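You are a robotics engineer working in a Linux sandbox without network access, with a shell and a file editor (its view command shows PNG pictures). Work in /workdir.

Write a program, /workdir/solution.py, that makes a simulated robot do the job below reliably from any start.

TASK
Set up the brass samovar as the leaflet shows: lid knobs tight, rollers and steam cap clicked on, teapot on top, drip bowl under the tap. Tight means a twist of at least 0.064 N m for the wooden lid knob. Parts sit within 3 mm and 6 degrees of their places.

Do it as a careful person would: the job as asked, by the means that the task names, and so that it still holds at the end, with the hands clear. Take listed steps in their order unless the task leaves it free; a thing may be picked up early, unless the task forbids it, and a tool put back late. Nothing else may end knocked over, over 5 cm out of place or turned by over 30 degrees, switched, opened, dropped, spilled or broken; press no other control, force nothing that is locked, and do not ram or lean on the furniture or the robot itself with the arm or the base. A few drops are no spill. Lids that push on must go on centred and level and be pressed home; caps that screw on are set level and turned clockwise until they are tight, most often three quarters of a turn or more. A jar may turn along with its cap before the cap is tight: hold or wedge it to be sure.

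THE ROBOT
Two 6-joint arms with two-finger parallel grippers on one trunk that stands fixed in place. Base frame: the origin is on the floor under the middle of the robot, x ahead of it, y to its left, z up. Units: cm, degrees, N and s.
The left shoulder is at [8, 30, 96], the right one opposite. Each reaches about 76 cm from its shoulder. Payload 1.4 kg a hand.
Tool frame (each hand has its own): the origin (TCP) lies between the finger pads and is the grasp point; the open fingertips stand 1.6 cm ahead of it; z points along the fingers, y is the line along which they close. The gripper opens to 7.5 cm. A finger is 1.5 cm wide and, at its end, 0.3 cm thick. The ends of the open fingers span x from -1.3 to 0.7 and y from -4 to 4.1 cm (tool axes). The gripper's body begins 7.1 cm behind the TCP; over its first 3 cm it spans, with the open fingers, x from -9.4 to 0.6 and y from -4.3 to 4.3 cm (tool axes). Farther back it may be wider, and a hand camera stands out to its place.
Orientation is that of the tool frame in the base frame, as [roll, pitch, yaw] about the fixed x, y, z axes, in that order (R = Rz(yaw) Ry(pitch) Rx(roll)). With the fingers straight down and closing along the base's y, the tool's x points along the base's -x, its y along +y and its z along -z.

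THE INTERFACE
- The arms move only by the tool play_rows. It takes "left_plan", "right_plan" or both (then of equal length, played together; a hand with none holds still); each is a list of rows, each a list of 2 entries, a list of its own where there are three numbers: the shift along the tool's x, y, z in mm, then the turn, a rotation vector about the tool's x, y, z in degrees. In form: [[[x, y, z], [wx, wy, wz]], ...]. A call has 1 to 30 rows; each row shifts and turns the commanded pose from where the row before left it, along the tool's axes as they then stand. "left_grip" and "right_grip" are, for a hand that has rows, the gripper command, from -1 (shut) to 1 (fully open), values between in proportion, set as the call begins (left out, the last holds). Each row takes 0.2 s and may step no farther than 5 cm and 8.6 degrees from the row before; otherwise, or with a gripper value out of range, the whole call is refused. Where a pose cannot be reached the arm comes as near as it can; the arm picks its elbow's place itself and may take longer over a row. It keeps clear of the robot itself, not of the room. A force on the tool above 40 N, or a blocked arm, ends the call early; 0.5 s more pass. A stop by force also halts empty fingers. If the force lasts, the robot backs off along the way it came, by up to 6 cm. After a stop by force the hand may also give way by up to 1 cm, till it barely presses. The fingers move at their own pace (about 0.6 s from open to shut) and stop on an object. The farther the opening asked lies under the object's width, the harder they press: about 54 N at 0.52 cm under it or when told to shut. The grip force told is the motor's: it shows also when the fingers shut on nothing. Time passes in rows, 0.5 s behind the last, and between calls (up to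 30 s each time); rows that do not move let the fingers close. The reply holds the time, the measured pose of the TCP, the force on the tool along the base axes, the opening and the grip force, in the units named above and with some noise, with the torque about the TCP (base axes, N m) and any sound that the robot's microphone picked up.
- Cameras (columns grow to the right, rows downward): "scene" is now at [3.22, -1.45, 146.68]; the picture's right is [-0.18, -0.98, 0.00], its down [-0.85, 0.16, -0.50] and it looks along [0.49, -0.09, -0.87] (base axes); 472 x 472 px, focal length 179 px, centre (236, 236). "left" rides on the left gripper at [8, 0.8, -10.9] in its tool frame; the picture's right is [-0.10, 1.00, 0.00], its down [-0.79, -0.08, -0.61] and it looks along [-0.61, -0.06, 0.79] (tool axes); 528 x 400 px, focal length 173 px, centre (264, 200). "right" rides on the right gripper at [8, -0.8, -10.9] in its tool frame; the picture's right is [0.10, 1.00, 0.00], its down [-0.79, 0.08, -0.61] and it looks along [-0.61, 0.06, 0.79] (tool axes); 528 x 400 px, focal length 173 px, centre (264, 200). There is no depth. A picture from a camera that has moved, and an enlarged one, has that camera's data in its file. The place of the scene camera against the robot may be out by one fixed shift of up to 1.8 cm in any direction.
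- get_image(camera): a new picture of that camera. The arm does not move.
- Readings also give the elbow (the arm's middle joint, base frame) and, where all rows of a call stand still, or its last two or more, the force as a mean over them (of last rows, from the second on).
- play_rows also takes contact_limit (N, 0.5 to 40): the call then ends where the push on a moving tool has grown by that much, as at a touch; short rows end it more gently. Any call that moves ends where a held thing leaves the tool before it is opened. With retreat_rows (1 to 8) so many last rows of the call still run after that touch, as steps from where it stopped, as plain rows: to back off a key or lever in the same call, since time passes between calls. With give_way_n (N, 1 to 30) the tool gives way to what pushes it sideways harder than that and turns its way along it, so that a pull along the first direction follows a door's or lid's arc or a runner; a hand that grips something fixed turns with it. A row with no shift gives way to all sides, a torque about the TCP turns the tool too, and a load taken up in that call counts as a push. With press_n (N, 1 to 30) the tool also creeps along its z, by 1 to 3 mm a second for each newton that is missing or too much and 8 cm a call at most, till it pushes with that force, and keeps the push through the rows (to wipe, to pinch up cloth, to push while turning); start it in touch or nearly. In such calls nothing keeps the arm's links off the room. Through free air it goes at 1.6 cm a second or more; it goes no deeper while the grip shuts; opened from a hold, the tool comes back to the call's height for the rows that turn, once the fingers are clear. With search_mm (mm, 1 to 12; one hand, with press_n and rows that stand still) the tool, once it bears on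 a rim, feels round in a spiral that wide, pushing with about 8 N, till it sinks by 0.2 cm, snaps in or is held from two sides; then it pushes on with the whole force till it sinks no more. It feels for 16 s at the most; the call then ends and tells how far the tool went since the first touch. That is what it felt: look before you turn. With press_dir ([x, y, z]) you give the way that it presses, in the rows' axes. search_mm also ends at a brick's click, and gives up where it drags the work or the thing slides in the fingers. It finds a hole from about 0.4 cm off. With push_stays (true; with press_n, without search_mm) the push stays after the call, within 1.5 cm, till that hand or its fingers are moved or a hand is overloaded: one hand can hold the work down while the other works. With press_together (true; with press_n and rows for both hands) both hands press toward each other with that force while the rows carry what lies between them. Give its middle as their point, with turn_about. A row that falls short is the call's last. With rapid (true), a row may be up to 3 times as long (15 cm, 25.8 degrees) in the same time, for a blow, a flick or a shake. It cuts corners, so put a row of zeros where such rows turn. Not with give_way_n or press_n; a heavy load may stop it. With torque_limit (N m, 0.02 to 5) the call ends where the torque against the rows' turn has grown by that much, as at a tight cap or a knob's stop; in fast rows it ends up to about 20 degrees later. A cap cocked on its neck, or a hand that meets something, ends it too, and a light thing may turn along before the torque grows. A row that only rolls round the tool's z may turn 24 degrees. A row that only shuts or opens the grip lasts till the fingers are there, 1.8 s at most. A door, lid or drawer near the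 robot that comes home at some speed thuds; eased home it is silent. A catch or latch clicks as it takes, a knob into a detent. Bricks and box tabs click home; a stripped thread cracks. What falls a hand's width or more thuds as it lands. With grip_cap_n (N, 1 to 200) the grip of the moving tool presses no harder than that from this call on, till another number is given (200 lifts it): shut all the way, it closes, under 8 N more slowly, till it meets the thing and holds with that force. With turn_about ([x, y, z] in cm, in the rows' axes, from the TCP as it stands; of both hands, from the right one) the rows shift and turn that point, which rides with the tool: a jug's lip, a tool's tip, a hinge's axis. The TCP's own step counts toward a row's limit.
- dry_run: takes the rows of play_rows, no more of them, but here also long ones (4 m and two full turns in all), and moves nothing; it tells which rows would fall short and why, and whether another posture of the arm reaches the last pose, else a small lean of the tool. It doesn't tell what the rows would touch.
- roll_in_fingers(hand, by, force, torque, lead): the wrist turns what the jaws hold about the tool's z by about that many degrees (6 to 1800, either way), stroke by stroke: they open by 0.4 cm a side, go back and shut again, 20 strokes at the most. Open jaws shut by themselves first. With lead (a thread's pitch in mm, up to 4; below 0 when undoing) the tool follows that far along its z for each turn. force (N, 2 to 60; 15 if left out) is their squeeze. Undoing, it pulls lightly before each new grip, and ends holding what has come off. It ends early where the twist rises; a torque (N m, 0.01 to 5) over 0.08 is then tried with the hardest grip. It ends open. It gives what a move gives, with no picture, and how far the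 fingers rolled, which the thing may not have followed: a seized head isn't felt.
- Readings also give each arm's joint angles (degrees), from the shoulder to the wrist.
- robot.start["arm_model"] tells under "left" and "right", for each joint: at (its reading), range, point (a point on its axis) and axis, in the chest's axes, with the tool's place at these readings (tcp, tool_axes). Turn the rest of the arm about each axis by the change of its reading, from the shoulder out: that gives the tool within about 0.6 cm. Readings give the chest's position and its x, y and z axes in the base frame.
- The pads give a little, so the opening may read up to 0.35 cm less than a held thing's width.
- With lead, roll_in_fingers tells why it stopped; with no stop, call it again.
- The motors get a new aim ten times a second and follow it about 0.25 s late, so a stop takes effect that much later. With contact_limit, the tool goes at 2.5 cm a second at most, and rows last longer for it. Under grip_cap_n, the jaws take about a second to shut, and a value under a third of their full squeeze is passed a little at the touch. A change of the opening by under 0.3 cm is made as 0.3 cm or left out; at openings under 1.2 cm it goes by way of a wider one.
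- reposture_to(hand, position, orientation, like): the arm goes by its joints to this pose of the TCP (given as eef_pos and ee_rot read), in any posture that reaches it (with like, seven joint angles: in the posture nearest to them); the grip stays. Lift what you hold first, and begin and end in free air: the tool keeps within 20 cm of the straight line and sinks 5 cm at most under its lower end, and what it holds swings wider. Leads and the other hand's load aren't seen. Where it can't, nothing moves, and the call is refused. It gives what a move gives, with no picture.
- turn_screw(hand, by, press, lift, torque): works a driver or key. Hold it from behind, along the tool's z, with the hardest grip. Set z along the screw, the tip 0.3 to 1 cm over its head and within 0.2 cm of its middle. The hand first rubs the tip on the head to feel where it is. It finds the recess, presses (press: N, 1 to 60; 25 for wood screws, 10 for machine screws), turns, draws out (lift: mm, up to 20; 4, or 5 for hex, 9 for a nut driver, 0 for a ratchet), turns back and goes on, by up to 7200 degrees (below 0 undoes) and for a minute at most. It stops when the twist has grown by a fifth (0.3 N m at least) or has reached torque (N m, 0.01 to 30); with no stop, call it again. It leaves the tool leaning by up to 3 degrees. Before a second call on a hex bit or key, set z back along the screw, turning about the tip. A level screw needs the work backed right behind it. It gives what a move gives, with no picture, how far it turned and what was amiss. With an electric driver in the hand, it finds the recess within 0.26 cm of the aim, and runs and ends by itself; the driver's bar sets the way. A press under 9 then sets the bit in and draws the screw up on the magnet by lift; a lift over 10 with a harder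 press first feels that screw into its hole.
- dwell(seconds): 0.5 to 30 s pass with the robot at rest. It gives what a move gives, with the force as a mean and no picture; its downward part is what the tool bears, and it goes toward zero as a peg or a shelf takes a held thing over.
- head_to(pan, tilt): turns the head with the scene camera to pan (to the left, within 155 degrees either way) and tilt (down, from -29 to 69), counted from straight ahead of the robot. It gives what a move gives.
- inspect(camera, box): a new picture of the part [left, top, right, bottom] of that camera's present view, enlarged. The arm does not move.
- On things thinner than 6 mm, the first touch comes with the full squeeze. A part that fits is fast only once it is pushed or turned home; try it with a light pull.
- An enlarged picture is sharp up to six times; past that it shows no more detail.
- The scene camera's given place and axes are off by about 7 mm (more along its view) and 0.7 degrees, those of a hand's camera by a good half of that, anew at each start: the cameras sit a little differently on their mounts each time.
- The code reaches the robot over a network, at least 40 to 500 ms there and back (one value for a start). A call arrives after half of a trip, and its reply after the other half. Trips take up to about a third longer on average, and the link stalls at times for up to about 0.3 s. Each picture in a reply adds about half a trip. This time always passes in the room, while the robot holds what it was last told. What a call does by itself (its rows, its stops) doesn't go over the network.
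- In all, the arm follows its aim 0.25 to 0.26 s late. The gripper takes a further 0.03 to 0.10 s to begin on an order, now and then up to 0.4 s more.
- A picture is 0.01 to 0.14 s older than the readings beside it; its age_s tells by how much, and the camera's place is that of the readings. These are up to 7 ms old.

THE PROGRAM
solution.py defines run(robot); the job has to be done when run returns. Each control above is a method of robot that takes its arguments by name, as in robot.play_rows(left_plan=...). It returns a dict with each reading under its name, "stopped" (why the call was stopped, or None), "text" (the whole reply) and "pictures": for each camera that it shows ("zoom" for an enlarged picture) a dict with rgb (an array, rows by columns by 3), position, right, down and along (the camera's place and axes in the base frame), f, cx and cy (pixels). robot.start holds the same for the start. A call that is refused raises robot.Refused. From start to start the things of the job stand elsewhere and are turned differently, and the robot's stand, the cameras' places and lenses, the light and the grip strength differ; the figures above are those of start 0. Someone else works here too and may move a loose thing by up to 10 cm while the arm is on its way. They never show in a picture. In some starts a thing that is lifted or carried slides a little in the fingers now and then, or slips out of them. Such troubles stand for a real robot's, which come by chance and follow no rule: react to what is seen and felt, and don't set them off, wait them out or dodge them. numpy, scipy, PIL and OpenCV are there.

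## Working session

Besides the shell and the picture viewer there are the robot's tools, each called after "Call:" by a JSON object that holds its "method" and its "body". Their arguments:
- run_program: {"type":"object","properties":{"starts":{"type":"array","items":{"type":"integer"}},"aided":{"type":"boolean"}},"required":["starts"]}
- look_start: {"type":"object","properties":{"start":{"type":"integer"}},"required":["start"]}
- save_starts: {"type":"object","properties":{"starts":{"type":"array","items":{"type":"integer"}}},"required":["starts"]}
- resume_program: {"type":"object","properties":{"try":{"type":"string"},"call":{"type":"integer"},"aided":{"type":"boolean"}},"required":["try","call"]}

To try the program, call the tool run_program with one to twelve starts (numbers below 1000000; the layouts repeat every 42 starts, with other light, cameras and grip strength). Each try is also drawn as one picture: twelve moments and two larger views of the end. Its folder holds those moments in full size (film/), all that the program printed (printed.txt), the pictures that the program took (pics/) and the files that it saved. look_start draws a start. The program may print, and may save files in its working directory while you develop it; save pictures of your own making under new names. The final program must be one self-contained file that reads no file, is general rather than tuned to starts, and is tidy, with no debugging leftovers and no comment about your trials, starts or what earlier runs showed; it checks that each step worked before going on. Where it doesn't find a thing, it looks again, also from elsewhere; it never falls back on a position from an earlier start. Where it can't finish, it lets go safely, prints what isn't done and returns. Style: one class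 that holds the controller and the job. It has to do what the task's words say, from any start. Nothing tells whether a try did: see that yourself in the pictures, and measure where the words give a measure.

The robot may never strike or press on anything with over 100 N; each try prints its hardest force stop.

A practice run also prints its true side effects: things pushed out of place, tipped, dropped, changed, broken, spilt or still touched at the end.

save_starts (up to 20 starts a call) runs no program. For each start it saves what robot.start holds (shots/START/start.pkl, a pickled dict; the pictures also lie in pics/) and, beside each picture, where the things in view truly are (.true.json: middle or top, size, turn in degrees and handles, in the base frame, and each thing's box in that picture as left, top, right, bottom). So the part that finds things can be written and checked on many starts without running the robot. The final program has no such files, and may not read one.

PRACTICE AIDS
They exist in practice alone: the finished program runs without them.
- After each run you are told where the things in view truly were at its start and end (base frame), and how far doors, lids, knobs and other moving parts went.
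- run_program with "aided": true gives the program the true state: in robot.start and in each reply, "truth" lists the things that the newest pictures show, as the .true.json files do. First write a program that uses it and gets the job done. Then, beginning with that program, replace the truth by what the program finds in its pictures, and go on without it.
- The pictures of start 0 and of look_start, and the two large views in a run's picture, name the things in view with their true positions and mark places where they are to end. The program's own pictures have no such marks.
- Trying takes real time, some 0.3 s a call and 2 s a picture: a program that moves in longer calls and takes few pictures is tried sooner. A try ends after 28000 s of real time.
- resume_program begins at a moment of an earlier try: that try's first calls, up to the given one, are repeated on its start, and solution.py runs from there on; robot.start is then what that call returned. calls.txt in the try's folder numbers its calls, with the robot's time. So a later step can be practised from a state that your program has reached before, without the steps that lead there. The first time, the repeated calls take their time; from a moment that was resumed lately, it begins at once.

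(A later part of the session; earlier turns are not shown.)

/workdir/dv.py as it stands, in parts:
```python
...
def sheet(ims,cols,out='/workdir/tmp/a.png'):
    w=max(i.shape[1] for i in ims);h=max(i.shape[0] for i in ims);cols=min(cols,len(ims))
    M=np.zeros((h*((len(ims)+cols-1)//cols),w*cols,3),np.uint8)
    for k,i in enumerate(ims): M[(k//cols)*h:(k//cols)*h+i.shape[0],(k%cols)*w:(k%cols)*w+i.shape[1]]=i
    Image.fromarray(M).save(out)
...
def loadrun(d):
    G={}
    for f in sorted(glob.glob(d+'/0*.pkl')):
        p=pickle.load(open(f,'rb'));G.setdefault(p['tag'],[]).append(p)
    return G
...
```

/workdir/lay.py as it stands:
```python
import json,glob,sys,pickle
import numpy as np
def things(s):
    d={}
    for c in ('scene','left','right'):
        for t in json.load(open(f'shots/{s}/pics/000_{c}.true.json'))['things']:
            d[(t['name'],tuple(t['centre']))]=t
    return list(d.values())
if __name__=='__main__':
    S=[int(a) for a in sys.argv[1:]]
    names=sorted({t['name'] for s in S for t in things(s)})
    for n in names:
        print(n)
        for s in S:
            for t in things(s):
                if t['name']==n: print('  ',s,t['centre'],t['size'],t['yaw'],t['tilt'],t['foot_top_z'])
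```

```bash
cd /workdir; cat src/f_head.py src/g_see.py dv.py t3.py
```

```text
# ---------------------------------------------------------------- the controller and the job

class Failed(Exception):
    """A step did not work out."""


class SamovarJob:
    """Holds what is known of the robot and the table, and does the job."""

    def __init__(self, robot):
        self.robot, self.reply = robot, robot.start
        self.head = Frame(np.eye(4), parent=Frame(np.eye(4)))
        self.fixtures, self.boards, self.parts = [], [], []

    # ------------------------------------------------------------ seeing the table

    def floor(self, points, reach=0.0):
        """The height of the table or board under the points, or within reach of them."""
        height = np.full(np.shape(points)[:-1], TABLE_HEIGHT)
        for board in self.boards:
            height += (np.abs(apply(inv(board.T), points)[..., :2]) - BOARD_HALF).max(-1) < reach
        return height

    def mosaic(self):
        """The table as the head sees it, put together from enlarged pictures."""
        whole = self.robot.get_image(camera='scene')['pictures']['scene']
        self.head.parent.T = camera_pose(whole)
        picture = Picture(whole, self.head)
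        corners = picture.project(np.array(list(itertools.product((18, 74), (-72, 58), (74, 82)))))[0]
        side = int(picture.size.min() // 6)
        low, high = np.clip(corners.min(0), 0, None).astype(int), np.minimum(corners.max(0), picture.size - side + 1)
        tiles = [[self.robot.inspect(camera='scene', box=[u, v, u + side, v + side])['pictures']['zoom']
                  for u in range(low[0], int(high[0]), side)] for v in range(low[1], int(high[1]), side)]
        rgb = np.vstack([np.hstack([tile['rgb'] for tile in row]) for row in tiles])
        return Picture(dict(tiles[0][0], rgb=rgb), self.head)

    def locate_fixture(self, picture, shape, xs, ys, yaws, step):
        """The best place for an upright thing within the ranges, block by block."""
        best = -1, None
        for x, y in itertools.product(np.arange(xs[0] + 7, xs[1] + 7, 14), np.arange(ys[0] + 7, ys[1] + 7, 14)):
            for yaw in yaws:
                thing = Frame(upright((x, y, TABLE_HEIGHT), yaw), shape)
                picture.things = [thing]
                score = snap([picture], thing, grid_moves(thing.T, (7, 7, 0, 0, 0, 4), (step, step, 1, 1, 1, 2)), step)
                best = max(best, (score, thing), key=first)
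        return best[1]

    def find_fixtures(self, picture):
        """Finds the samovar, the boards, the table and the leaflet, and by them the head camera's true pose."""
        coarse = picture.cut(np.array([50, 0, TABLE_HEIGHT]), 200, [], 3)
        self.samovar = self.locate_fixture(coarse, SAMOVAR, (32, 74), (-28, 14), (-9, 0, 9), 0.5)
        x, y = self.samovar.T[:2, 3]
        self.boards = [self.locate_fixture(coarse, shape, (x - 22, x + 6), (y + side - 14, y + side + 14), (-9, 0, 9), 0.6)
                       for shape, side in ((CUTTING_BOARD, 29), (GREEN_BOARD, -29))]
        self.table = self.locate_fixture(coarse, TABLE, (x - 38, x - 10), (y - 14, y + 14), (0,), 0.7)
        coarse.things = picture.things = [self.samovar, *self.boards, self.table]
        free = {thing: [1, 1, 0, 0, 0, 2] for thing in picture.things}
        fit([coarse], {self.head: [1.3, 1.3, 1.5, 0.7, 0.7, 0.7], **free}, (1, 0.7, 0.5, 0.3))
        for thing in picture.things:
            search([coarse], thing, [0.4, 0.4, 0, 0, 0, 1.5], (0.4, 0.2), 500)
        fit([picture], {self.head: [1.3, 1.3, 1.5, 0.7, 0.7, 0.7], **free}, (0.4, 0.25, 0.15, 0.1, 0.06),
            {self.head: np.eye(4)})
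        if min(picture.support(thing)[0] for thing in picture.things[:3]) < 0.45:
            raise Failed('the samovar and its boards were not found')
        x, y = self.boards[0].T[:2, 3]
        self.leaflet = self.locate_fixture(coarse, LEAFLET, (x + 8, x + 36), (y - 12, y + 16), (-18, -9, 0, 9, 18), 0.7)
        self.fixtures = picture.things + [self.leaflet]

    def resting_doubt(self, part, shift, yaw):
        """How far a part's pose may be off, given that it rests on the table or leans on a board's edge."""
        spread = self.floor(apply(part.T, part.shape.surface[::20]))
        if spread.min() < spread.max() and part.kind is not KEY or part.kind is KEY and part.T[2, 2] < 0.7:
            return doubt_about(part, (shift, shift, 0.4), (9, 9, yaw))
        lean = 0.5 if abs(part.T[2, 2]) > 0.7 else 4
        return doubt_about(part, (shift, shift, 0.06), (lean, lean, yaw))

    def guesses(self, picture, kind, spots):
        """The likeliest poses of a kind of part at the spots, by its colour and its edges."""
        size = int(kind.shape.reach * picture.f / norm(spots.mean(0) - picture.camera.world[:3, 3])) + 1
        share = cv2.blur(picture.coloured(kind.colour).astype(np.float32), (size, size))
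        spots = spots[picture.sample(share, spots + Z * min(kind.shape.middle[2], 0.6 * kind.shape.reach)) > 0.1]
        blocks, found = np.floor(spots[:, :2] / 9) @ [1, 1000], []
        for block in np.unique(blocks):
            here = spots[blocks == block]
            for tilt in kind.rests:
                for yaw in kind.yaws(tilt, 360 if kind is LID else 20):
                    part = Part(kind, shifted(kind.resting(tilt, yaw), here.mean(0)))
                    picture.things, picture.screens = [part], []
                    found.append((snap([picture], part, untwist(np.c_[here - here.mean(0), 0 * here]), 0.2), part))
        chosen = []
        for _, part in sorted(found, key=first, reverse=True):
            near = [other for other in chosen if norm(other.middle - part.middle) < 0.7 * kind.shape.reach]
            if len(near) < 3 and all(angle_between(other.T[:3, 2], part.T[:3, 2]) > 50 for other in near):
                chosen.append(part)
        return chosen[:8]

    def refine(self, picture, part):
        """Fits a guess closely and returns how sure it is."""
        view = picture.cut(part.middle, part.shape.reach + 2, [part])
        search([view], part, self.resting_doubt(part, 0.25, 8), (0.2, 0.12, 0.07), 600)
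        fit([view], {part: self.resting_doubt(part, 0.25, 8)}, (0.15, 0.08))
        if part.kind.period and part.T[2, 2] > 0.7:
            tries, start = [], part.T
            for yaw in np.arange(0, part.kind.period, 4):
                part.T = start @ upright((0, 0, 0), yaw)
                tries.append((view.support(part)[0], part.T))
            part.T = max(tries, key=first)[1]
            fit([view], {part: self.resting_doubt(part, 0.25, 4)}, (0.15, 0.08))
        support, count = view.support(part)
        return support * min(1.0, 0.3 + view.tint(part)) * (count > 15)

    def find_parts(self, picture):
        """Finds the loose parts afresh, the larger ones first."""
        self.parts = [part for part in self.parts if part.set or part.parent]
        xs, ys = np.arange(0.3, 50, 0.3), np.arange(0.3 - TABLE_SIZE[1] / 2, TABLE_SIZE[1] / 2, 0.3)
        spots = apply(self.table.T, np.stack(np.meshgrid(xs, ys, 0), -1).reshape(-1, 3))
        spots[:, 2] = self.floor(spots)
        picture.things, picture.screens = [], self.fixtures + self.parts
        spots = spots[picture.holds(picture.project(spots)[0]) & ~picture.hidden(spots + 1.2 * Z)]
        picture.cast = np.median(picture.sample(picture.chroma, spots), 0) - [-0.13, -0.02]
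        coarse = picture.cut(spots.mean(0), 200, [], 2)
        for kind in dict.fromkeys(KINDS):
            wanted = KINDS.count(kind) - sum(part.kind is kind for part in self.parts)
            picture.screens = self.fixtures + self.parts
            scored = [(self.refine(picture, part), part) for part in self.guesses(coarse, kind, spots)] if wanted else []
            self.scored(kind, scored)
            for score, part in sorted(scored, key=first, reverse=True):
                taken = cKDTree(np.vstack([apply(t.world, t.shape.surface) for t in self.parts + [self.samovar]]))
                clash = (taken.query(apply(part.T, part.shape.surface[::5]), distance_upper_bound=0.3)[0] < 0.3).mean()
                if wanted and score > 0.4 and clash < 0.1:
                    self.parts.append(part)
                    picture.screens, wanted = [part], wanted - 1
                    spots = spots[~picture.hidden(spots + 0.7 * Z)]
"""dev helpers on top of src/*"""
import glob,pickle,os,sys,time
def _load(files):
    for f in files: exec(compile(open(f).read(),f,'exec'),globals())
open('/workdir/tmp/full.py','w').write(''.join(open(f).read() for f in sorted(glob.glob('/workdir/src/*.py')))) if os.getcwd()=='/workdir' else 0
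_load(['/workdir/tmp/full.py'])
np.set_printoptions(precision=2,suppress=True,linewidth=170)
from PIL import Image,ImageDraw
def campose(p):
    U,_,Vt=np.linalg.svd(np.c_[p['right'],p['down'],p['along']]);return pose(p['position'],U@Vt)
def overlay(pic,scale=1.5,label='',flip=False,things=None):
    im=cv2.resize(pic.rgb,None,fx=scale,fy=scale,interpolation=cv2.INTER_CUBIC)
    for t in (things or pic.things):
        _,px,n,_,o=pic.edges(t)
        for p,k in zip(px,o):
            cv2.circle(im,tuple(np.round(((p+.5)*scale-.5)*16).astype(int)),14,(0,255,0) if k else (255,0,255),-1,cv2.LINE_AA,4)
    if flip: im=np.ascontiguousarray(im[::-1,::-1])
    cv2.putText(im,label,(3,14),0,.45,(255,255,0),1,cv2.LINE_AA)
    return im
def sheet(ims,cols,out='/workdir/tmp/a.png'):
    w=max(i.shape[1] for i in ims);h=max(i.shape[0] for i in ims);cols=min(cols,len(ims))
    M=np.zeros((h*((len(ims)+cols-1)//cols),w*cols,3),np.uint8)
    for k,i in enumerate(ims): M[(k//cols)*h:(k//cols)*h+i.shape[0],(k%cols)*w:(k%cols)*w+i.shape[1]]=i
    Image.fromarray(M).save(out)
def ortho(pic,origin,eu,ev,ur,vr,px=700,step=1.0,label=''):
    """picture resampled on the plane origin+u*eu+v*ev with a grid"""
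    s=px/max(ur[1]-ur[0],vr[1]-vr[0]);u=np.arange(ur[0],ur[1],1/s);v=np.arange(vr[1],vr[0],-1/s)
    P=np.asarray(origin)+u[None,:,None]*np.asarray(eu)+v[:,None,None]*np.asarray(ev)
    im=cv2.remap(pic.rgb,pic.project(P)[0].astype(np.float32),None,cv2.INTER_CUBIC);g=im.copy()
    for a in np.arange(np.ceil(ur[0]/step),ur[1]/step)*step:
        x=int(round((a-ur[0])*s));cv2.line(g,(x,0),(x,im.shape[0]),(0,255,255));cv2.putText(im,f'{a:g}',(x+1,im.shape[0]-3),0,.35,(0,255,0));cv2.putText(g,f'{a:g}',(x+1,im.shape[0]-3),0,.35,(0,255,0))
    for a in np.arange(np.ceil(vr[0]/step),vr[1]/step)*step:
        y=int(round((vr[1]-a)*s));cv2.line(g,(0,y),(im.shape[1],y),(0,255,255));cv2.putText(im,f'{a:g}',(1,y-1),0,.35,(0,255,0));cv2.putText(g,f'{a:g}',(1,y-1),0,.35,(0,255,0))
    im=cv2.addWeighted(im,.7,g,.3,0);cv2.putText(im,label,(30,14),0,.45,(255,255,0),1,cv2.LINE_AA)
    return im
def plot(series,w=300,h=260,label=''):
    im=np.full((h,w,3),255,np.uint8);A=np.vstack([np.c_[x,y] for x,y in series]);lo,hi=A.min(0),A.max(0);sp=np.maximum(hi-lo,1e-6)
    for (x,y),c in zip(series,[(200,0,0),(0,0,200),(0,150,0),(0,0,0),(200,0,200),(0,160,160)]*3):
        P=((np.c_[x,y]-lo)/sp*[w-20,-(h-40)]+[10,h-10]).astype(np.int32);cv2.polylines(im,[P],False,c,1,cv2.LINE_AA)
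        for p in P: cv2.circle(im,tuple(int(v) for v in p),2,c,-1)
    cv2.putText(im,f'{label} x{lo[0]:.2f}..{hi[0]:.2f}',(3,11),0,.38,(0,0,0));cv2.putText(im,f'y{lo[1]:.2f}..{hi[1]:.2f}',(3,24),0,.38,(0,0,0));return im
def loadrun(d):
    G={}
    for f in sorted(glob.glob(d+'/0*.pkl')):
        p=pickle.load(open(f,'rb'));G.setdefault(p['tag'],[]).append(p)
    return G
def mosaic(tiles):
    cx,cy=max(t['cx'] for t in tiles),max(t['cy'] for t in tiles)
    o=[(int(round(cx-t['cx'])),int(round(cy-t['cy']))) for t in tiles];h,w=tiles[0]['rgb'].shape[:2]
    im=np.zeros((max(b for a,b in o)+h,max(a for a,b in o)+w,3),np.uint8)
    for (a,b),t in zip(o,tiles): im[b:b+h,a:a+w]=t['rgb']
    return dict(tiles[0],rgb=im,cx=cx,cy=cy)
def rd(p,h):
    r=p['read'] if 'read' in p else p
    return pose(r[h+'_eef_pos'],Rotation.from_euler('xyz',r[h+'_ee_rot'],degrees=True).as_matrix())
def learn_pose(arm,T,sig):
    P=arm.hand_doubt();I=information(sig);C=inv(inv(P)+I);arm.hand.T=arm.hand.T@untwist(C@I@twist(inv(arm.hand.T)@T));arm.learn(C)
import json
NAMES={'brass ring lid':LID,'brass tap key':KEY,'flue cap':FLUE_CAP,'brass crown':CROWN,'little blue teapot':TEAPOT,'little teapot lid':TEAPOT_LID,'brass drip bowl':BOWL,'wooden lid knob':KNOB,'wooden handle roller':ROLLER,'small steam cap':STEAM_CAP}
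def truth(s):
    d={}
    for c in ('scene','left','right'):
        for t in json.load(open(f'/workdir/shots/{s}/pics/000_{c}.true.json'))['things']: d[(t['name'],tuple(t['centre']))]=t
    return list(d.values())
from dv import *
ims=[]
for s in [int(a) for a in sys.argv[1:]]:
    G=loadrun(f'runs/008_start{s}');m=mosaic(G['tile'])
    class R: start={}
    J=SamovarJob.__new__(SamovarJob);J.head=Frame(np.eye(4),parent=Frame(campose(m)));J.parts=[];J.boards=[]
    big=Picture(m,J.head);t0=time.time();J.find_fixtures(big);t1=time.time()
    tr=truth(s);ts=[t for t in tr if 'charcoal' in t['name']][0];tw=[t for t in tr if 'cutting' in t['name']][0]
    Tt=upright((*ts['centre'][:2],74),ts['yaw']+90)@pose((3.4,0,0));M=Tt@inv(J.samovar.T)
    a=heading(np.array(tw['centre'])-Tt[:3,3])-heading(J.boards[0].T[:3,3]-J.samovar.T[:3,3]);M=upright(Tt[:3,3],a)@pose(-J.samovar.T[:3,3])
    print(f'== {s} sam err',twist(inv(Tt)@J.samovar.T),'map yaw',round(a,2),'table',apply(M,J.table.T[:3,3]),'leaf',apply(M,J.leaflet.middle),round(t1-t0,1))
    def scored(kind,sc):
        out=''
        for v,p in sorted(sc,key=first,reverse=True)[:4]:
            c=apply(M,p.middle);e=[(norm(c-t['centre']),t) for t in tr if NAMES.get(t['name']) is kind];d,t=min(e,key=first) if e else(9,0)
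            tl=angle_between(p.T[:3,2],Z)
            out+=f" [{v:.2f} d{d:.2f} t{tl:.0f}/{t['tilt']}"+(f" y{wrap(heading(p.T[:3,0])-t['yaw']-90,kind.period):.0f}" if kind.period and tl<45 else'')+']' if d<1.2 else f' {v:.2f}'
        print('  ',kind.name,out)
    J.scored=scored;J.find_parts(big);print('  found',len(J.parts),round(time.time()-t1,1))
    big.things=J.parts+J.fixtures;ims.append(overlay(big,1500/big.size[0],str(s))[:560])
sheet(ims,1)
```

```bash
cd /workdir; cat lib.py solution.py views.py; python3 lay.py 0 20 2>&1 | head -60; ls runs
```

```text
import numpy as np, pickle, cv2
from scipy.spatial.transform import Rotation as Rot
np.set_printoptions(precision=2,suppress=True,linewidth=160)
def unit(v):
    v=np.asarray(v,float); return v/np.linalg.norm(v)
def rot(axis,deg): return Rot.from_rotvec(unit(axis)*np.radians(deg)).as_matrix()
def rv(R): return np.degrees(Rot.from_matrix(R).as_rotvec())
def vr(v): return Rot.from_rotvec(np.radians(v)).as_matrix()
X,Y,Z=np.eye(3)
def pose(p=(0,0,0),R=None):
    T=np.eye(4);T[:3,3]=p
    if R is not None:T[:3,:3]=R
    return T
inv=np.linalg.inv
DOWN=np.diag([-1.,1,-1])
def hand_rot(az,tilt,spin=0):
    return rot(Z,az)@rot(Y,-tilt)@DOWN@rot(Z,spin)
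R0=np.array([[0,0,1.],[0,1,0],[-1,0,0]])
SG={'left':1,'right':-1}
LO=np.array([-148,-88,2,-88,2,-118.]);HI=np.array([173,118,175,88,178,118.])
def fk(h,q,links=False):
    s=SG[h]
    T=pose((6,30*s,96),rot(Z,-s*q[0]));L=[T]
    T=T@pose((2,0,0),rot(Y,q[1]));L.append(T)
    T=T@pose((0,0,26.4),rot(Y,q[2]-90));L.append(T)
    T=T@pose((24.5,0,6),rot(Y,q[3]));L.append(T)
    T=T@pose((7.4,0,0),rot(Z,s*(q[4]-90)));L.append(T)
    T=T@pose((0,0,0),rot(X,-s*q[5]));L.append(T)
    T=T@pose((16.63,0,-4.4),R0)
    return (T,L) if links else T
def ik(h,T):
    s=SG[h];R=T[:3,:3]
    W=T[:3,3]-R@[4.4,0,16.63]-[6,30*s,96]
    a=np.degrees(np.arctan2(W[1],W[0]))
    M=rot(Z,-a)@R@R0.T
    p=np.degrees(np.arctan2(-M[2,0],M[0,0]));y=np.degrees(np.arcsin(np.clip(M[1,0],-1,1)))
    r=np.degrees(np.arctan2(-M[1,2],M[1,1]))
    u=np.hypot(W[0],W[1])-2-7.4*np.cos(np.radians(p));v=W[2]+7.4*np.sin(np.radians(p))
    l1,l2=26.4,np.hypot(24.5,6);d=np.hypot(u,v)
    c=(l1*l1+d*d-l2*l2)/(2*l1*d)
    if abs(c)>1:return None
    q2=90-np.degrees(np.arctan2(v,u)+np.arccos(c))
    fu,fv=u-l1*np.sin(np.radians(q2)),v-l1*np.cos(np.radians(q2))
    fp=np.degrees(np.arctan2(6,24.5)-np.arctan2(fv,fu))
    return np.array([-s*a,q2,fp-q2+90,p-fp,90+s*y,-s*r])
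def margin(h,T):
    q=ik(h,T)
    if q is None:return -99
    return min((q-LO).min(),(HI-q).min(),q[2]-14)
class Dev:
    def __init__(s,robot):
        s.robot=robot;s.r=robot.start;s.n=0;s.log=[]
        s.cmd={h:s.tool(h) for h in SG}
    def tool(s,h): return pose(s.r[h+'_eef_pos'],Rot.from_euler('xyz',s.r[h+'_ee_rot'],degrees=True).as_matrix())
    def q(s,h): return np.delete(s.r[h+'_joint angles'],2)
    def play(s,h,poses,**kw):
        rows=[];c=s.cmd[h]
        for T in poses:
            D=inv(c)@T;rows.append([(D[:3,3]*10).tolist(),rv(D[:3,:3]).tolist()]);c=T
        if 'grip' in kw: kw[h+'_grip']=kw.pop('grip')
        for i in range(0,len(rows),30):
            s.r=s.robot.play_rows(**{h+'_plan':rows[i:i+30]},**kw)
            if s.r['stopped']:
                print('STOP',s.r['stopped']);s.cmd[h]=s.tool(h);return s.r
        s.cmd[h]=c
        return s.r
    def line(s,A,B,step=2.5,turn=6):
        w=rv(A[:3,:3].T@B[:3,:3]);d=B[:3,3]-A[:3,3]
        n=max(1,int(np.ceil(1.5*max(np.linalg.norm(d)/step,np.linalg.norm(w)/turn))))
        t=np.arange(1,n+1)/n;t=t*t*(3-2*t)
        return [pose(A[:3,3]+d*k,A[:3,:3]@vr(w*k)) for k in t]
    def go(s,h,T,**kw):
        P=s.line(s.cmd[h],T)
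        m=min(margin(h,p) for p in P)
        if m<0: print('UNREACHABLE',h,T[:3,3],m);return None
        return s.play(h,P,**kw)
    def goj(s,h,T,**kw):
        a,b=ik(h,s.cmd[h]),ik(h,T)
        if b is None or margin(h,T)<0: print('UNREACHABLE',h,T[:3,3]);return None
        n=int(np.abs(a-b).max()/2.5)+3;t=np.arange(1,n+1)/n;t=t*t*(3-2*t)
        return s.play(h,[fk(h,a+(b-a)*k) for k in t],**kw)
    def settle(s,h,T,n=2):
        for _ in range(n):
            M=s.tool(h);C=s.cmd[h]
            s.play(h,s.line(C,pose(C[:3,3]+T[:3,3]-M[:3,3],T[:3,:3]@M[:3,:3].T@C[:3,:3])))
    def keep(s,p,cam,tag):
        p=dict(p);p['cam']=cam;p['tag']=tag;p['read']={k:v for k,v in s.r.items() if k not in('pictures','text','arm_model')}
        p['cmd']=dict(s.cmd)
        pickle.dump(p,open(f'{s.n:03d}_{tag}.pkl','wb'));s.n+=1
        return p
    def pic(s,cam,tag=''):
        return s.keep(s.robot.get_image(camera=cam)['pictures'][cam],cam,tag)
    def zoom(s,full,pt,size,tag=''):
        d=np.asarray(pt)-full['position'];z=d@full['along']
        u=full['cx']+full['f']*(d@full['right'])/z;v=full['cy']+full['f']*(d@full['down'])/z
        H,W=full['rgb'].shape[:2];hh=min(H/2,max(size/2*full['f']/z,H/12));hw=hh*W/H
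        u=np.clip(u,hw,W-hw);v=np.clip(v,hh,H-hh)
        r=s.robot.inspect(camera=full['cam'],box=[int(u-hw),int(v-hh),int(u+hw),int(v+hh)])
        return s.keep(r['pictures']['zoom'],full['cam'],tag)
def cam_in_tool(h):
    s=SG[h];r=unit([-.098*s,.995,0]);a=unit([-.61,-.06*s,.79]);a=unit(a-r*(a@r))
    return pose((8.02,.81*s,-10.92),np.c_[r,np.cross(a,r),a])
def view_pose(h,campos,target,ang,spin=0):
    d=np.asarray(target,float)-campos
    az=np.degrees(np.arctan2(d[1],d[0]));t=np.degrees(np.arctan2(np.hypot(d[0],d[1]),-d[2]))-37.6+ang
    R=hand_rot(az,t,spin)
    return pose(campos-R@cam_in_tool(h)[:3,3],R)
import sys; sys.path.insert(0,'/workdir')
from views import *
def run(robot):
    d=Dev(robot)
    for h in SG:
        f=d.keep(robot.start['pictures'][h],h,'s'+h)
    for h,s in SG.items():
        d.goj(h,pose((25,44*s,104),hand_rot(20*s,20)),grip=1)
    d.r=robot.head_to(pan=0,tilt=56)
    f=d.pic('scene','full')
    P=np.array([(x,y,z) for x in (18,72) for y in(-64,54) for z in(74,80)]+[(66,-5,96)])-f['position']
    u=f['cx']+f['f']*(P@f['right'])/(P@f['along']);v=f['cy']+f['f']*(P@f['down'])/(P@f['along'])
    print(u.min(),u.max(),v.min(),v.max(),f['f'],f['position'])
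    for b in range(int(v.min()),int(v.max()),78):
        for a in range(max(0,int(u.min())),int(u.max()),78):
            if a+78<=472: d.keep(robot.inspect(camera='scene',box=[a,b,a+78,b+78])['pictures']['zoom'],'scene','tile')
    for h,s in SG.items():
        for k,(p,az,t,g) in enumerate((((30,26*s,104),-15*s,8,1),((30,14*s,98),-20*s,22,0))):
            d.goj(h,pose(p,hand_rot(az,t)),grip=g);f=d.pic(h,f'{h}{k}');d.zoom(f,(d.tool(h)@[0,0,0,1])[:3],11,f'{h}{k}f')
        d.goj(h,pose((25,44*s,104),hand_rot(20*s,20)),grip=1)
from lib import *
S=np.array([56.4,-8,0])
K1=(54.7,30.2,76.2);K2=(35.8,32,75.2);R1=(43.7,24.7,75.8);LID=(50,13.3,76.2);KEY=(62.8,25.3,77)
V=[
('left',(24,36,81),K2,38,[(K2,4,'knob'),((40,29,76),12,'stand'),(R1,8,'roller')]),
('left',(38,39,84),R1,35,[(R1,8,'roller'),(K2,4,'knob'),(LID,15,'lid')]),
('left',(46,38,83),KEY,36,[(KEY,8,'key'),(K1,4,'knob')]),
('left',(50,20,85),KEY,30,[(KEY,8,'key'),(K1,4,'knob')]),
('left',(40,22,95),(46,22,76),12,[(R1,8,'roller'),(LID,15,'lid'),((40,30,76),8,'stand')]),
('left',(32,16,82),LID,38,[(LID,15,'lid'),(LID,7,'lid'),(R1,8,'roller')]),
('left',(38,12,92),LID,20,[(LID,15,'lid'),(LID,7,'lid')]),
('left',(36,10,90),(56,-8,86),30,[((54,-8,85),24,'sam'),((46,-8,81),9,'tap'),((56,1,90),9,'fork')]),
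('left',(50,14,96),(56,0,90),30,[((56,-8,88),22,'sam'),((46,-8,81),9,'tap'),((56,1,90),9,'fork')]),
('left',(42,4,106),(56,-6,91),20,[((56,-8,88),22,'sam'),((46,-8,81),9,'tap'),((56,1,90),9,'fork')]),
('left',(24,30,110),(40,30,74),10,[]),
('right',(26,-22,81),(37.2,-19.4,75.9),38,[((37.2,-19.4,75.9),7,'tlid'),((42.7,-30,78),10,'crown'),((54,-8,85),24,'sam')]),
('right',(28,-36,82),(42.7,-30,78),40,[((42.7,-30,78),10,'crown'),((37.2,-19.4,75.9),7,'tlid'),((46.1,-52.2,77.5),16,'pot')]),
('right',(34,-64,83),(46.1,-52.2,77.5),38,[((46.1,-52.2,77.5),16,'pot')]),
('right',(36,-48,94),(46.1,-52.2,77.5),20,[((46.1,-52.2,77.5),16,'pot'),((42.7,-30,78),10,'crown')]),
('right',(42,-42,84),(53.6,-34,76.5),40,[((53.6,-36.2,76.5),8,'bowl'),((53.9,-28.4,76.2),6,'flue'),((50,-23.1,75.7),3,'steam')]),
('right',(42,-32,94),(52,-30,76.5),15,[((53.6,-36.2,76.5),8,'bowl'),((53.9,-28.4,76.2),6,'flue'),((50,-23.1,75.7),3,'steam'),((42.7,-30,78),10,'crown')]),
('right',(37,-19,83),(52,-26,76),36,[((53.9,-28.4,76.2),6,'flue'),((50,-23.1,75.7),3,'steam'),((53.6,-36.2,76.5),8,'bowl'),((46,-8,81),9,'tap')]),
('right',(42,-28,88),(52,-8,84),25,[((54,-8,85),24,'sam'),((46,-8,81),9,'tap'),((56,-17,90),9,'fork')]),
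('right',(30,-10,90),(56,-8,87),25,[((54,-8,85),24,'sam'),((46,-8,81),9,'tap'),((56,-17,90),9,'fork')]),
('right',(38,-9,97),(50,-8,84),15,[((54,-8,85),24,'sam'),((46,-8,81),9,'tap'),((56,-17,90),9,'fork')]),
]
if __name__=='__main__':
  for h,c,t,a,_ in V:
    T=view_pose(h,np.array(c,float),t,a);print(h,c,(T@[0,0,1.6,1])[:3],round(margin(h,T)),ik(h,T))
Traceback (most recent call last):
  File "/workdir/lay.py", line 11, in <module>
    names=sorted({t['name'] for s in S for t in things(s)})
                                                ~~~~~~^^^
  File "/workdir/lay.py", line 6, in things
    for t in json.load(open(f'shots/{s}/pics/000_{c}.true.json'))['things']:
                       ~~~~^^^^^^^^^^^^^^^^^^^^^^^^^^^^^^^^^^^^^
FileNotFoundError: [Errno 2] No such file or directory: 'shots/20/pics/000_scene.true.json'
002_start0
003_start0
004_start0
005_start0
006_start0
007_start0
008_start0
008_start1
008_start11
008_start18
008_start19
008_start3
008_start4
008_start7
```

View /workdir/start0/pics/000_scene.png

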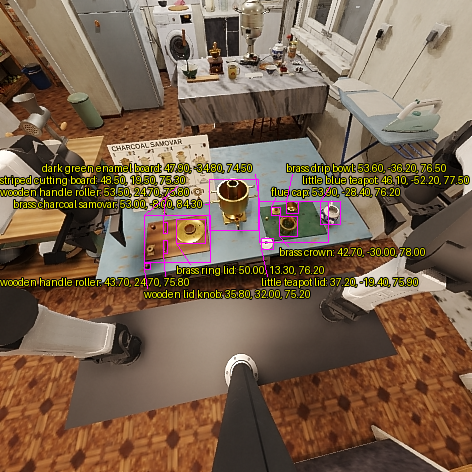

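```bash
cd /workdir; python3 lay.py 0 1 4 7 2>&1 | head -70; cat shots/0/pics/000_scene.true.json | head -c 1500; ls runs/007_start0 runs/006_start0 | head -120 | tr '\n' ' '
```

```text
brass charcoal samovar
   0 [53.0, -8.0, 84.3] [20.2, 20.1, 20.6] -90.0 0 [74.0, 94.6]
   1 [51.8, -13.5, 84.3] [20.2, 20.1, 20.6] -85.0 0 [74.0, 94.6]
   4 [41.2, -12.3, 84.3] [20.2, 20.1, 20.6] -91.0 0 [74.0, 94.6]
   7 [38.3, -13.5, 84.3] [20.2, 20.1, 20.6] -86.0 0 [74.0, 94.6]
brass crown
   0 [42.7, -30.0, 78.0] [7.4, 7.2, 6.0] 178.0 0 [75.0, 81.0]
   1 [43.5, -38.9, 78.0] [7.4, 7.2, 6.0] 180.0 0 [75.0, 81.0]
   4 [35.2, -39.7, 78.0] [7.4, 7.2, 6.0] -79.0 0 [75.0, 81.0]
   7 [30.3, -41.3, 78.0] [7.4, 7.2, 6.0] 114.0 0 [75.0, 81.0]
brass drip bowl
   0 [53.6, -36.2, 76.5] [5.8, 5.8, 3.0] 178.0 0 [75.0, 78.0]
   1 [57.1, -43.6, 76.5] [5.8, 5.8, 3.0] -16.0 0 [75.0, 78.0]
   4 [47.2, -36.9, 76.5] [5.8, 5.8, 3.0] -117.0 0 [75.0, 78.0]
   7 [39.2, -41.7, 76.5] [5.8, 5.8, 3.0] -177.0 0 [75.0, 78.0]
brass ring lid
   0 [50.0, 13.3, 76.2] [13.2, 13.2, 2.4] 20.0 0 [75.0, 77.4]
   1 [49.2, 8.1, 76.2] [13.2, 13.2, 2.4] 19.0 0 [75.0, 77.4]
   4 [40.0, 8.3, 76.2] [13.2, 13.2, 2.4] 20.0 0 [75.0, 77.4]
   7 [35.0, 7.5, 76.2] [13.2, 13.2, 2.4] 18.0 0 [75.0, 77.4]
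brass tap key
   0 [62.8, 25.3, 77.0] [3.7, 1.6, 6.0] -145.0 0 [74.0, 80.0]
   1 [41.3, 30.1, 77.0] [3.7, 1.6, 6.0] 11.0 0 [74.0, 80.0]
   4 [48.0, 33.7, 77.0] [3.7, 1.6, 6.0] -170.0 0 [74.0, 80.0]
   7 [41.9, 30.6, 74.7] [3.7, 1.6, 6.0] 173.0 99 [73.4, 75.9]
dark green enamel board
   0 [47.9, -34.8, 74.5] [20.0, 28.0, 1.0] 178.0 0 [74.0, 75.0]
   1 [48.5, -40.5, 74.5] [20.0, 28.0, 1.0] 180.0 0 [74.0, 75.0]
   4 [38.5, -40.5, 74.5] [20.0, 28.0, 1.0] 180.0 0 [74.0, 75.0]
   7 [33.4, -40.8, 74.5] [20.0, 28.0, 1.0] -177.0 0 [74.0, 75.0]
flue cap
   0 [53.9, -28.4, 76.2] [4.5, 4.5, 2.5] 178.0 0 [75.0, 77.5]
   1 [56.0, -30.3, 76.2] [4.5, 4.5, 2.5] -52.0 0 [75.0, 77.5]
   4 [45.7, -28.1, 76.2] [4.5, 4.5, 2.5] -137.0 0 [75.0, 77.5]
   7 [40.0, -30.2, 76.2] [4.5, 4.5, 2.5] -81.0 0 [75.0, 77.5]
little blue teapot
   0 [46.1, -52.2, 77.5] [15.4, 8.6, 7.0] -25.0 0 [74.0, 81.0]
   1 [49.2, -53.7, 78.5] [15.4, 8.6, 7.0] -7.0 0 [75.0, 82.0]
   4 [39.0, -58.2, 77.5] [15.4, 8.6, 7.0] -1.0 0 [74.0, 81.0]
   7 [36.2, -58.9, 77.5] [15.4, 8.6, 7.0] -57.0 0 [74.0, 81.0]
little teapot lid
   0 [37.2, -19.4, 75.9] [5.2, 5.2, 2.8] -63.0 18 [73.6, 78.2]
   1 [35.7, -15.2, 75.4] [5.2, 5.2, 2.8] -11.0 0 [74.0, 76.8]
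   4 [50.2, -46.2, 75.9] [5.2, 5.2, 2.8] -179.0 17 [73.8, 78.1]
   7 [20.6, -18.5, 75.4] [5.2, 5.2, 2.8] -169.0 0 [74.0, 76.8]
samovar leaflet
   4 [69.2, 21.1, 87.3] [42.0, 19.3, 26.5] -97.0 0 [74.0, 100.5]
   7 [62.1, 23.4, 87.3] [42.0, 19.3, 26.5] -76.0 0 [74.0, 100.5]
small steam cap
   0 [50.0, -23.1, 75.7] [1.5, 1.5, 1.5] 178.0 0 [75.0, 76.5]
   1 [50.3, -28.7, 75.7] [1.5, 1.5, 1.5] 180.0 0 [75.0, 76.5]
   4 [40.3, -28.7, 75.7] [1.5, 1.5, 1.5] 180.0 0 [75.0, 76.5]
   7 [33.0, -32.6, 75.7] [1.5, 1.5, 1.5] 91.0 0 [75.0, 76.5]
striped cutting board
   0 [48.5, 19.5, 75.3] [20.0, 28.0, 2.6] 0.0 0 [74.0, 76.6]
   1 [47.8, 14.3, 75.3] [20.0, 28.0, 2.6] -1.0 0 [74.0, 76.6]
   4 [38.5, 14.5, 75.3] [20.0, 28.0, 2.6] 0.0 0 [74.0, 76.6]
   7 [33.7, 13.7, 75.3] [20.0, 28.0, 2.6] -2.0 0 [74.0, 76.6]
wooden handle roller
   0 [43.7, 24.7, 75.8] [1.7, 6.3, 1.7] 90.0 0 [75.0, 76.7]
   0 [53.5, 24.7, 75.8] [1.7, 6.3, 1.7] 90.0 0 [75.0, 76.7]
   1 [43.0, 19.6, 75.8] [1.7, 6.3, 1.7] 89.0 0 [75.0, 76.7]
   1 [52.8, 19.5, 75.8] [1.7, 6.3, 1.7] 89.0 0 [75.0, 76.7]
   4 [33.7, 19.7, 75.8] [1.7, 6.3, 1.7] 90.0 0 [75.0, 76.7]
   4 [43.5, 19.7, 75.8] [1.7, 6.3, 1.7] 90.0 0 [75.0, 76.7]
   7 [29.0, 19.1, 75.8] [1.7, 6.3, 1.7] 88.0 0 [75.0, 76.7]
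   7 [38.8, 18.8, 75.8] [1.7, 6.3, 1.7] 88.0 0 [75.0, 76.7]
wooden lid knob
   0 [54.7, 30.2, 76.2] [2.2, 2.1, 2.4] 116.0 0 [75.0, 77.4]
   0 [35.8, 32.0, 75.2] [2.2, 2.1, 2.4] -167.0 0 [74.0, 76.4]
{"time_s": 0.0, "things": [{"name": "brass charcoal samovar", "centre": [53.0, -8.0, 84.3], "size": [20.2, 20.1, 20.6], "yaw": -90.0, "tilt": 0, "foot_top_z": [74.0, 94.6], "box": [209, 179, 258, 230]}, {"name": "brass ring lid", "centre": [50.0, 13.3, 76.2], "size": [13.2, 13.2, 2.4], "yaw": 20.0, "tilt": 0, "foot_top_z": [75.0, 77.4], "box": [176, 219, 205, 243]}, {"name": "brass tap key", "centre": [62.8, 25.3, 77.0], "size": [3.7, 1.6, 6.0], "yaw": -145.0, "tilt": 0, "foot_top_z": [74.0, 80.0]}, {"name": "flue cap", "centre": [53.9, -28.4, 76.2], "size": [4.5, 4.5, 2.5], "yaw": 178.0, "tilt": 0, "foot_top_z": [75.0, 77.5], "box": [271, 207, 280, 215]}, {"name": "brass crown", "centre": [42.7, -30.0, 78.0], "size": [7.4, 7.2, 6.0], "yaw": 178.0, "tilt": 0, "foot_top_z": [75.0, 81.0], "box": [279, 216, 297, 236]}, {"name": "little blue teapot", "centre": [46.1, -52.2, 77.5], "size": [15.4, 8.6, 7.0], "yaw": -25.0, "tilt": 0, "foot_top_z": [74.0, 81.0], "handles": [[52.2, -55.0, 78.4]], "box": [320, 201, 340, 224]}, {"name": "little teapot lid", "centre": [37.2, -19.4, 75.9], "size": [5.2, 5.2, 2.8], "yaw": -63.0, "tilt": 18, "foot_top_z": [73.6, 78.2], "box": [261, 238, 273, 249]}, {"name": "brass drip bowl", "centre": [53.6, -36.2, 76.5], "size": [5.8, 5.8, 3.0], "yaw": 178.0, "tilt": 0, "foot_top_z": [75.0, 78.0], "box": [286, 201, 298, 213]}, {"name": "wooden lid knob", "centre": [54.7, 30.2, 76.2], "size": [2.2, 2.1, 2.4], "yaw": 116.0, "tilt": 0, "foot_top_z": [75.0, 7runs/006_start0: 000_map.pkl 001_map.pkl 002_map.pkl 003_map.pkl 004_map.pkl 005_map.pkl 006_map.pkl 007_map.pkl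 008_map.pkl 009_map.pkl 010_map.pkl 011_map.pkl 012_map.pkl 013_sam.pkl 014_v0.pkl 015_v0_knob.pkl 016_v0_stand.pkl 017_v0_roller.pkl 018_v1.pkl 019_v1_roller.pkl 020_v1_knob.pkl 021_v1_lid.pkl 022_v2.pkl 023_v2_key.pkl 024_v2_knob.pkl 025_v3.pkl 026_v3_key.pkl 027_v3_knob.pkl 028_v4.pkl 029_v4_roller.pkl 030_v4_lid.pkl 031_v4_stand.pkl 032_v5.pkl 033_v5_lid.pkl 034_v5_lid.pkl 035_v5_roller.pkl 036_v6.pkl 037_v6_lid.pkl 038_v6_lid.pkl 039_v7.pkl 040_v7_sam.pkl 041_v7_tap.pkl 042_v7_fork.pkl 043_v8.pkl 044_v8_sam.pkl 045_v8_tap.pkl 046_v8_fork.pkl 047_v9.pkl 048_v9_sam.pkl 049_v9_tap.pkl 050_v9_fork.pkl 051_v10.pkl 052_v11.pkl 053_v11_tlid.pkl 054_v11_crown.pkl 055_v11_sam.pkl 056_v12.pkl 057_v12_crown.pkl 058_v12_tlid.pkl 059_v12_pot.pkl 060_v13.pkl 061_v13_pot.pkl 062_v14.pkl 063_v14_pot.pkl 064_v14_crown.pkl 065_v15.pkl 066_v15_bowl.pkl 067_v15_flue.pkl 068_v15_steam.pkl 069_v16.pkl 070_v16_bowl.pkl 071_v16_flue.pkl 072_v16_steam.pkl 073_v16_crown.pkl 074_v17.pkl 075_v17_flue.pkl 076_v17_steam.pkl 077_v17_bowl.pkl 078_v17_tap.pkl 079_v18.pkl 080_v18_sam.pkl 081_v18_tap.pkl 082_v18_fork.pkl 083_v19.pkl 084_v19_sam.pkl 085_v19_tap.pkl 086_v19_fork.pkl 087_v20.pkl 088_v20_sam.pkl 089_v20_tap.pkl 090_v20_fork.pkl ba.pk calls.txt film film.png pics printed.txt solution.py  runs/007_start0: 000_own.pkl 001_own.pkl 002_own.pkl 003_own.pkl 004_own.pkl 005_own.pkl 006_own.pkl 007_own.pkl 008_oth.pkl 009_oth.pkl 010_oth.pkl 011_oth.pkl 012_oth.pkl 013_oth.pkl 014_oth.pkl 015_oth.pkl 016_oth.pkl 017_oth.pkl 018_oth.pkl 
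```

```bash
cd /workdir; rm -f tmp/a.png; python3 - <<'E'
from dv import *
G=loadrun('runs/007_start0');print({k:len(v) for k,v in G.items()})
ps=[pickle.load(open(f,'rb')) for f in sorted(glob.glob('runs/007_start0/0*.pkl'))[29:32]]
sheet([cv2.resize(np.ascontiguousarray(p['rgb'][::-1,::-1]),None,fx=1.3,fy=1.3,interpolation=cv2.INTER_CUBIC) for p in ps[1:]],2)
E
```

```text
{'own': 8, 'oth': 21, 'leaf': 3}
```

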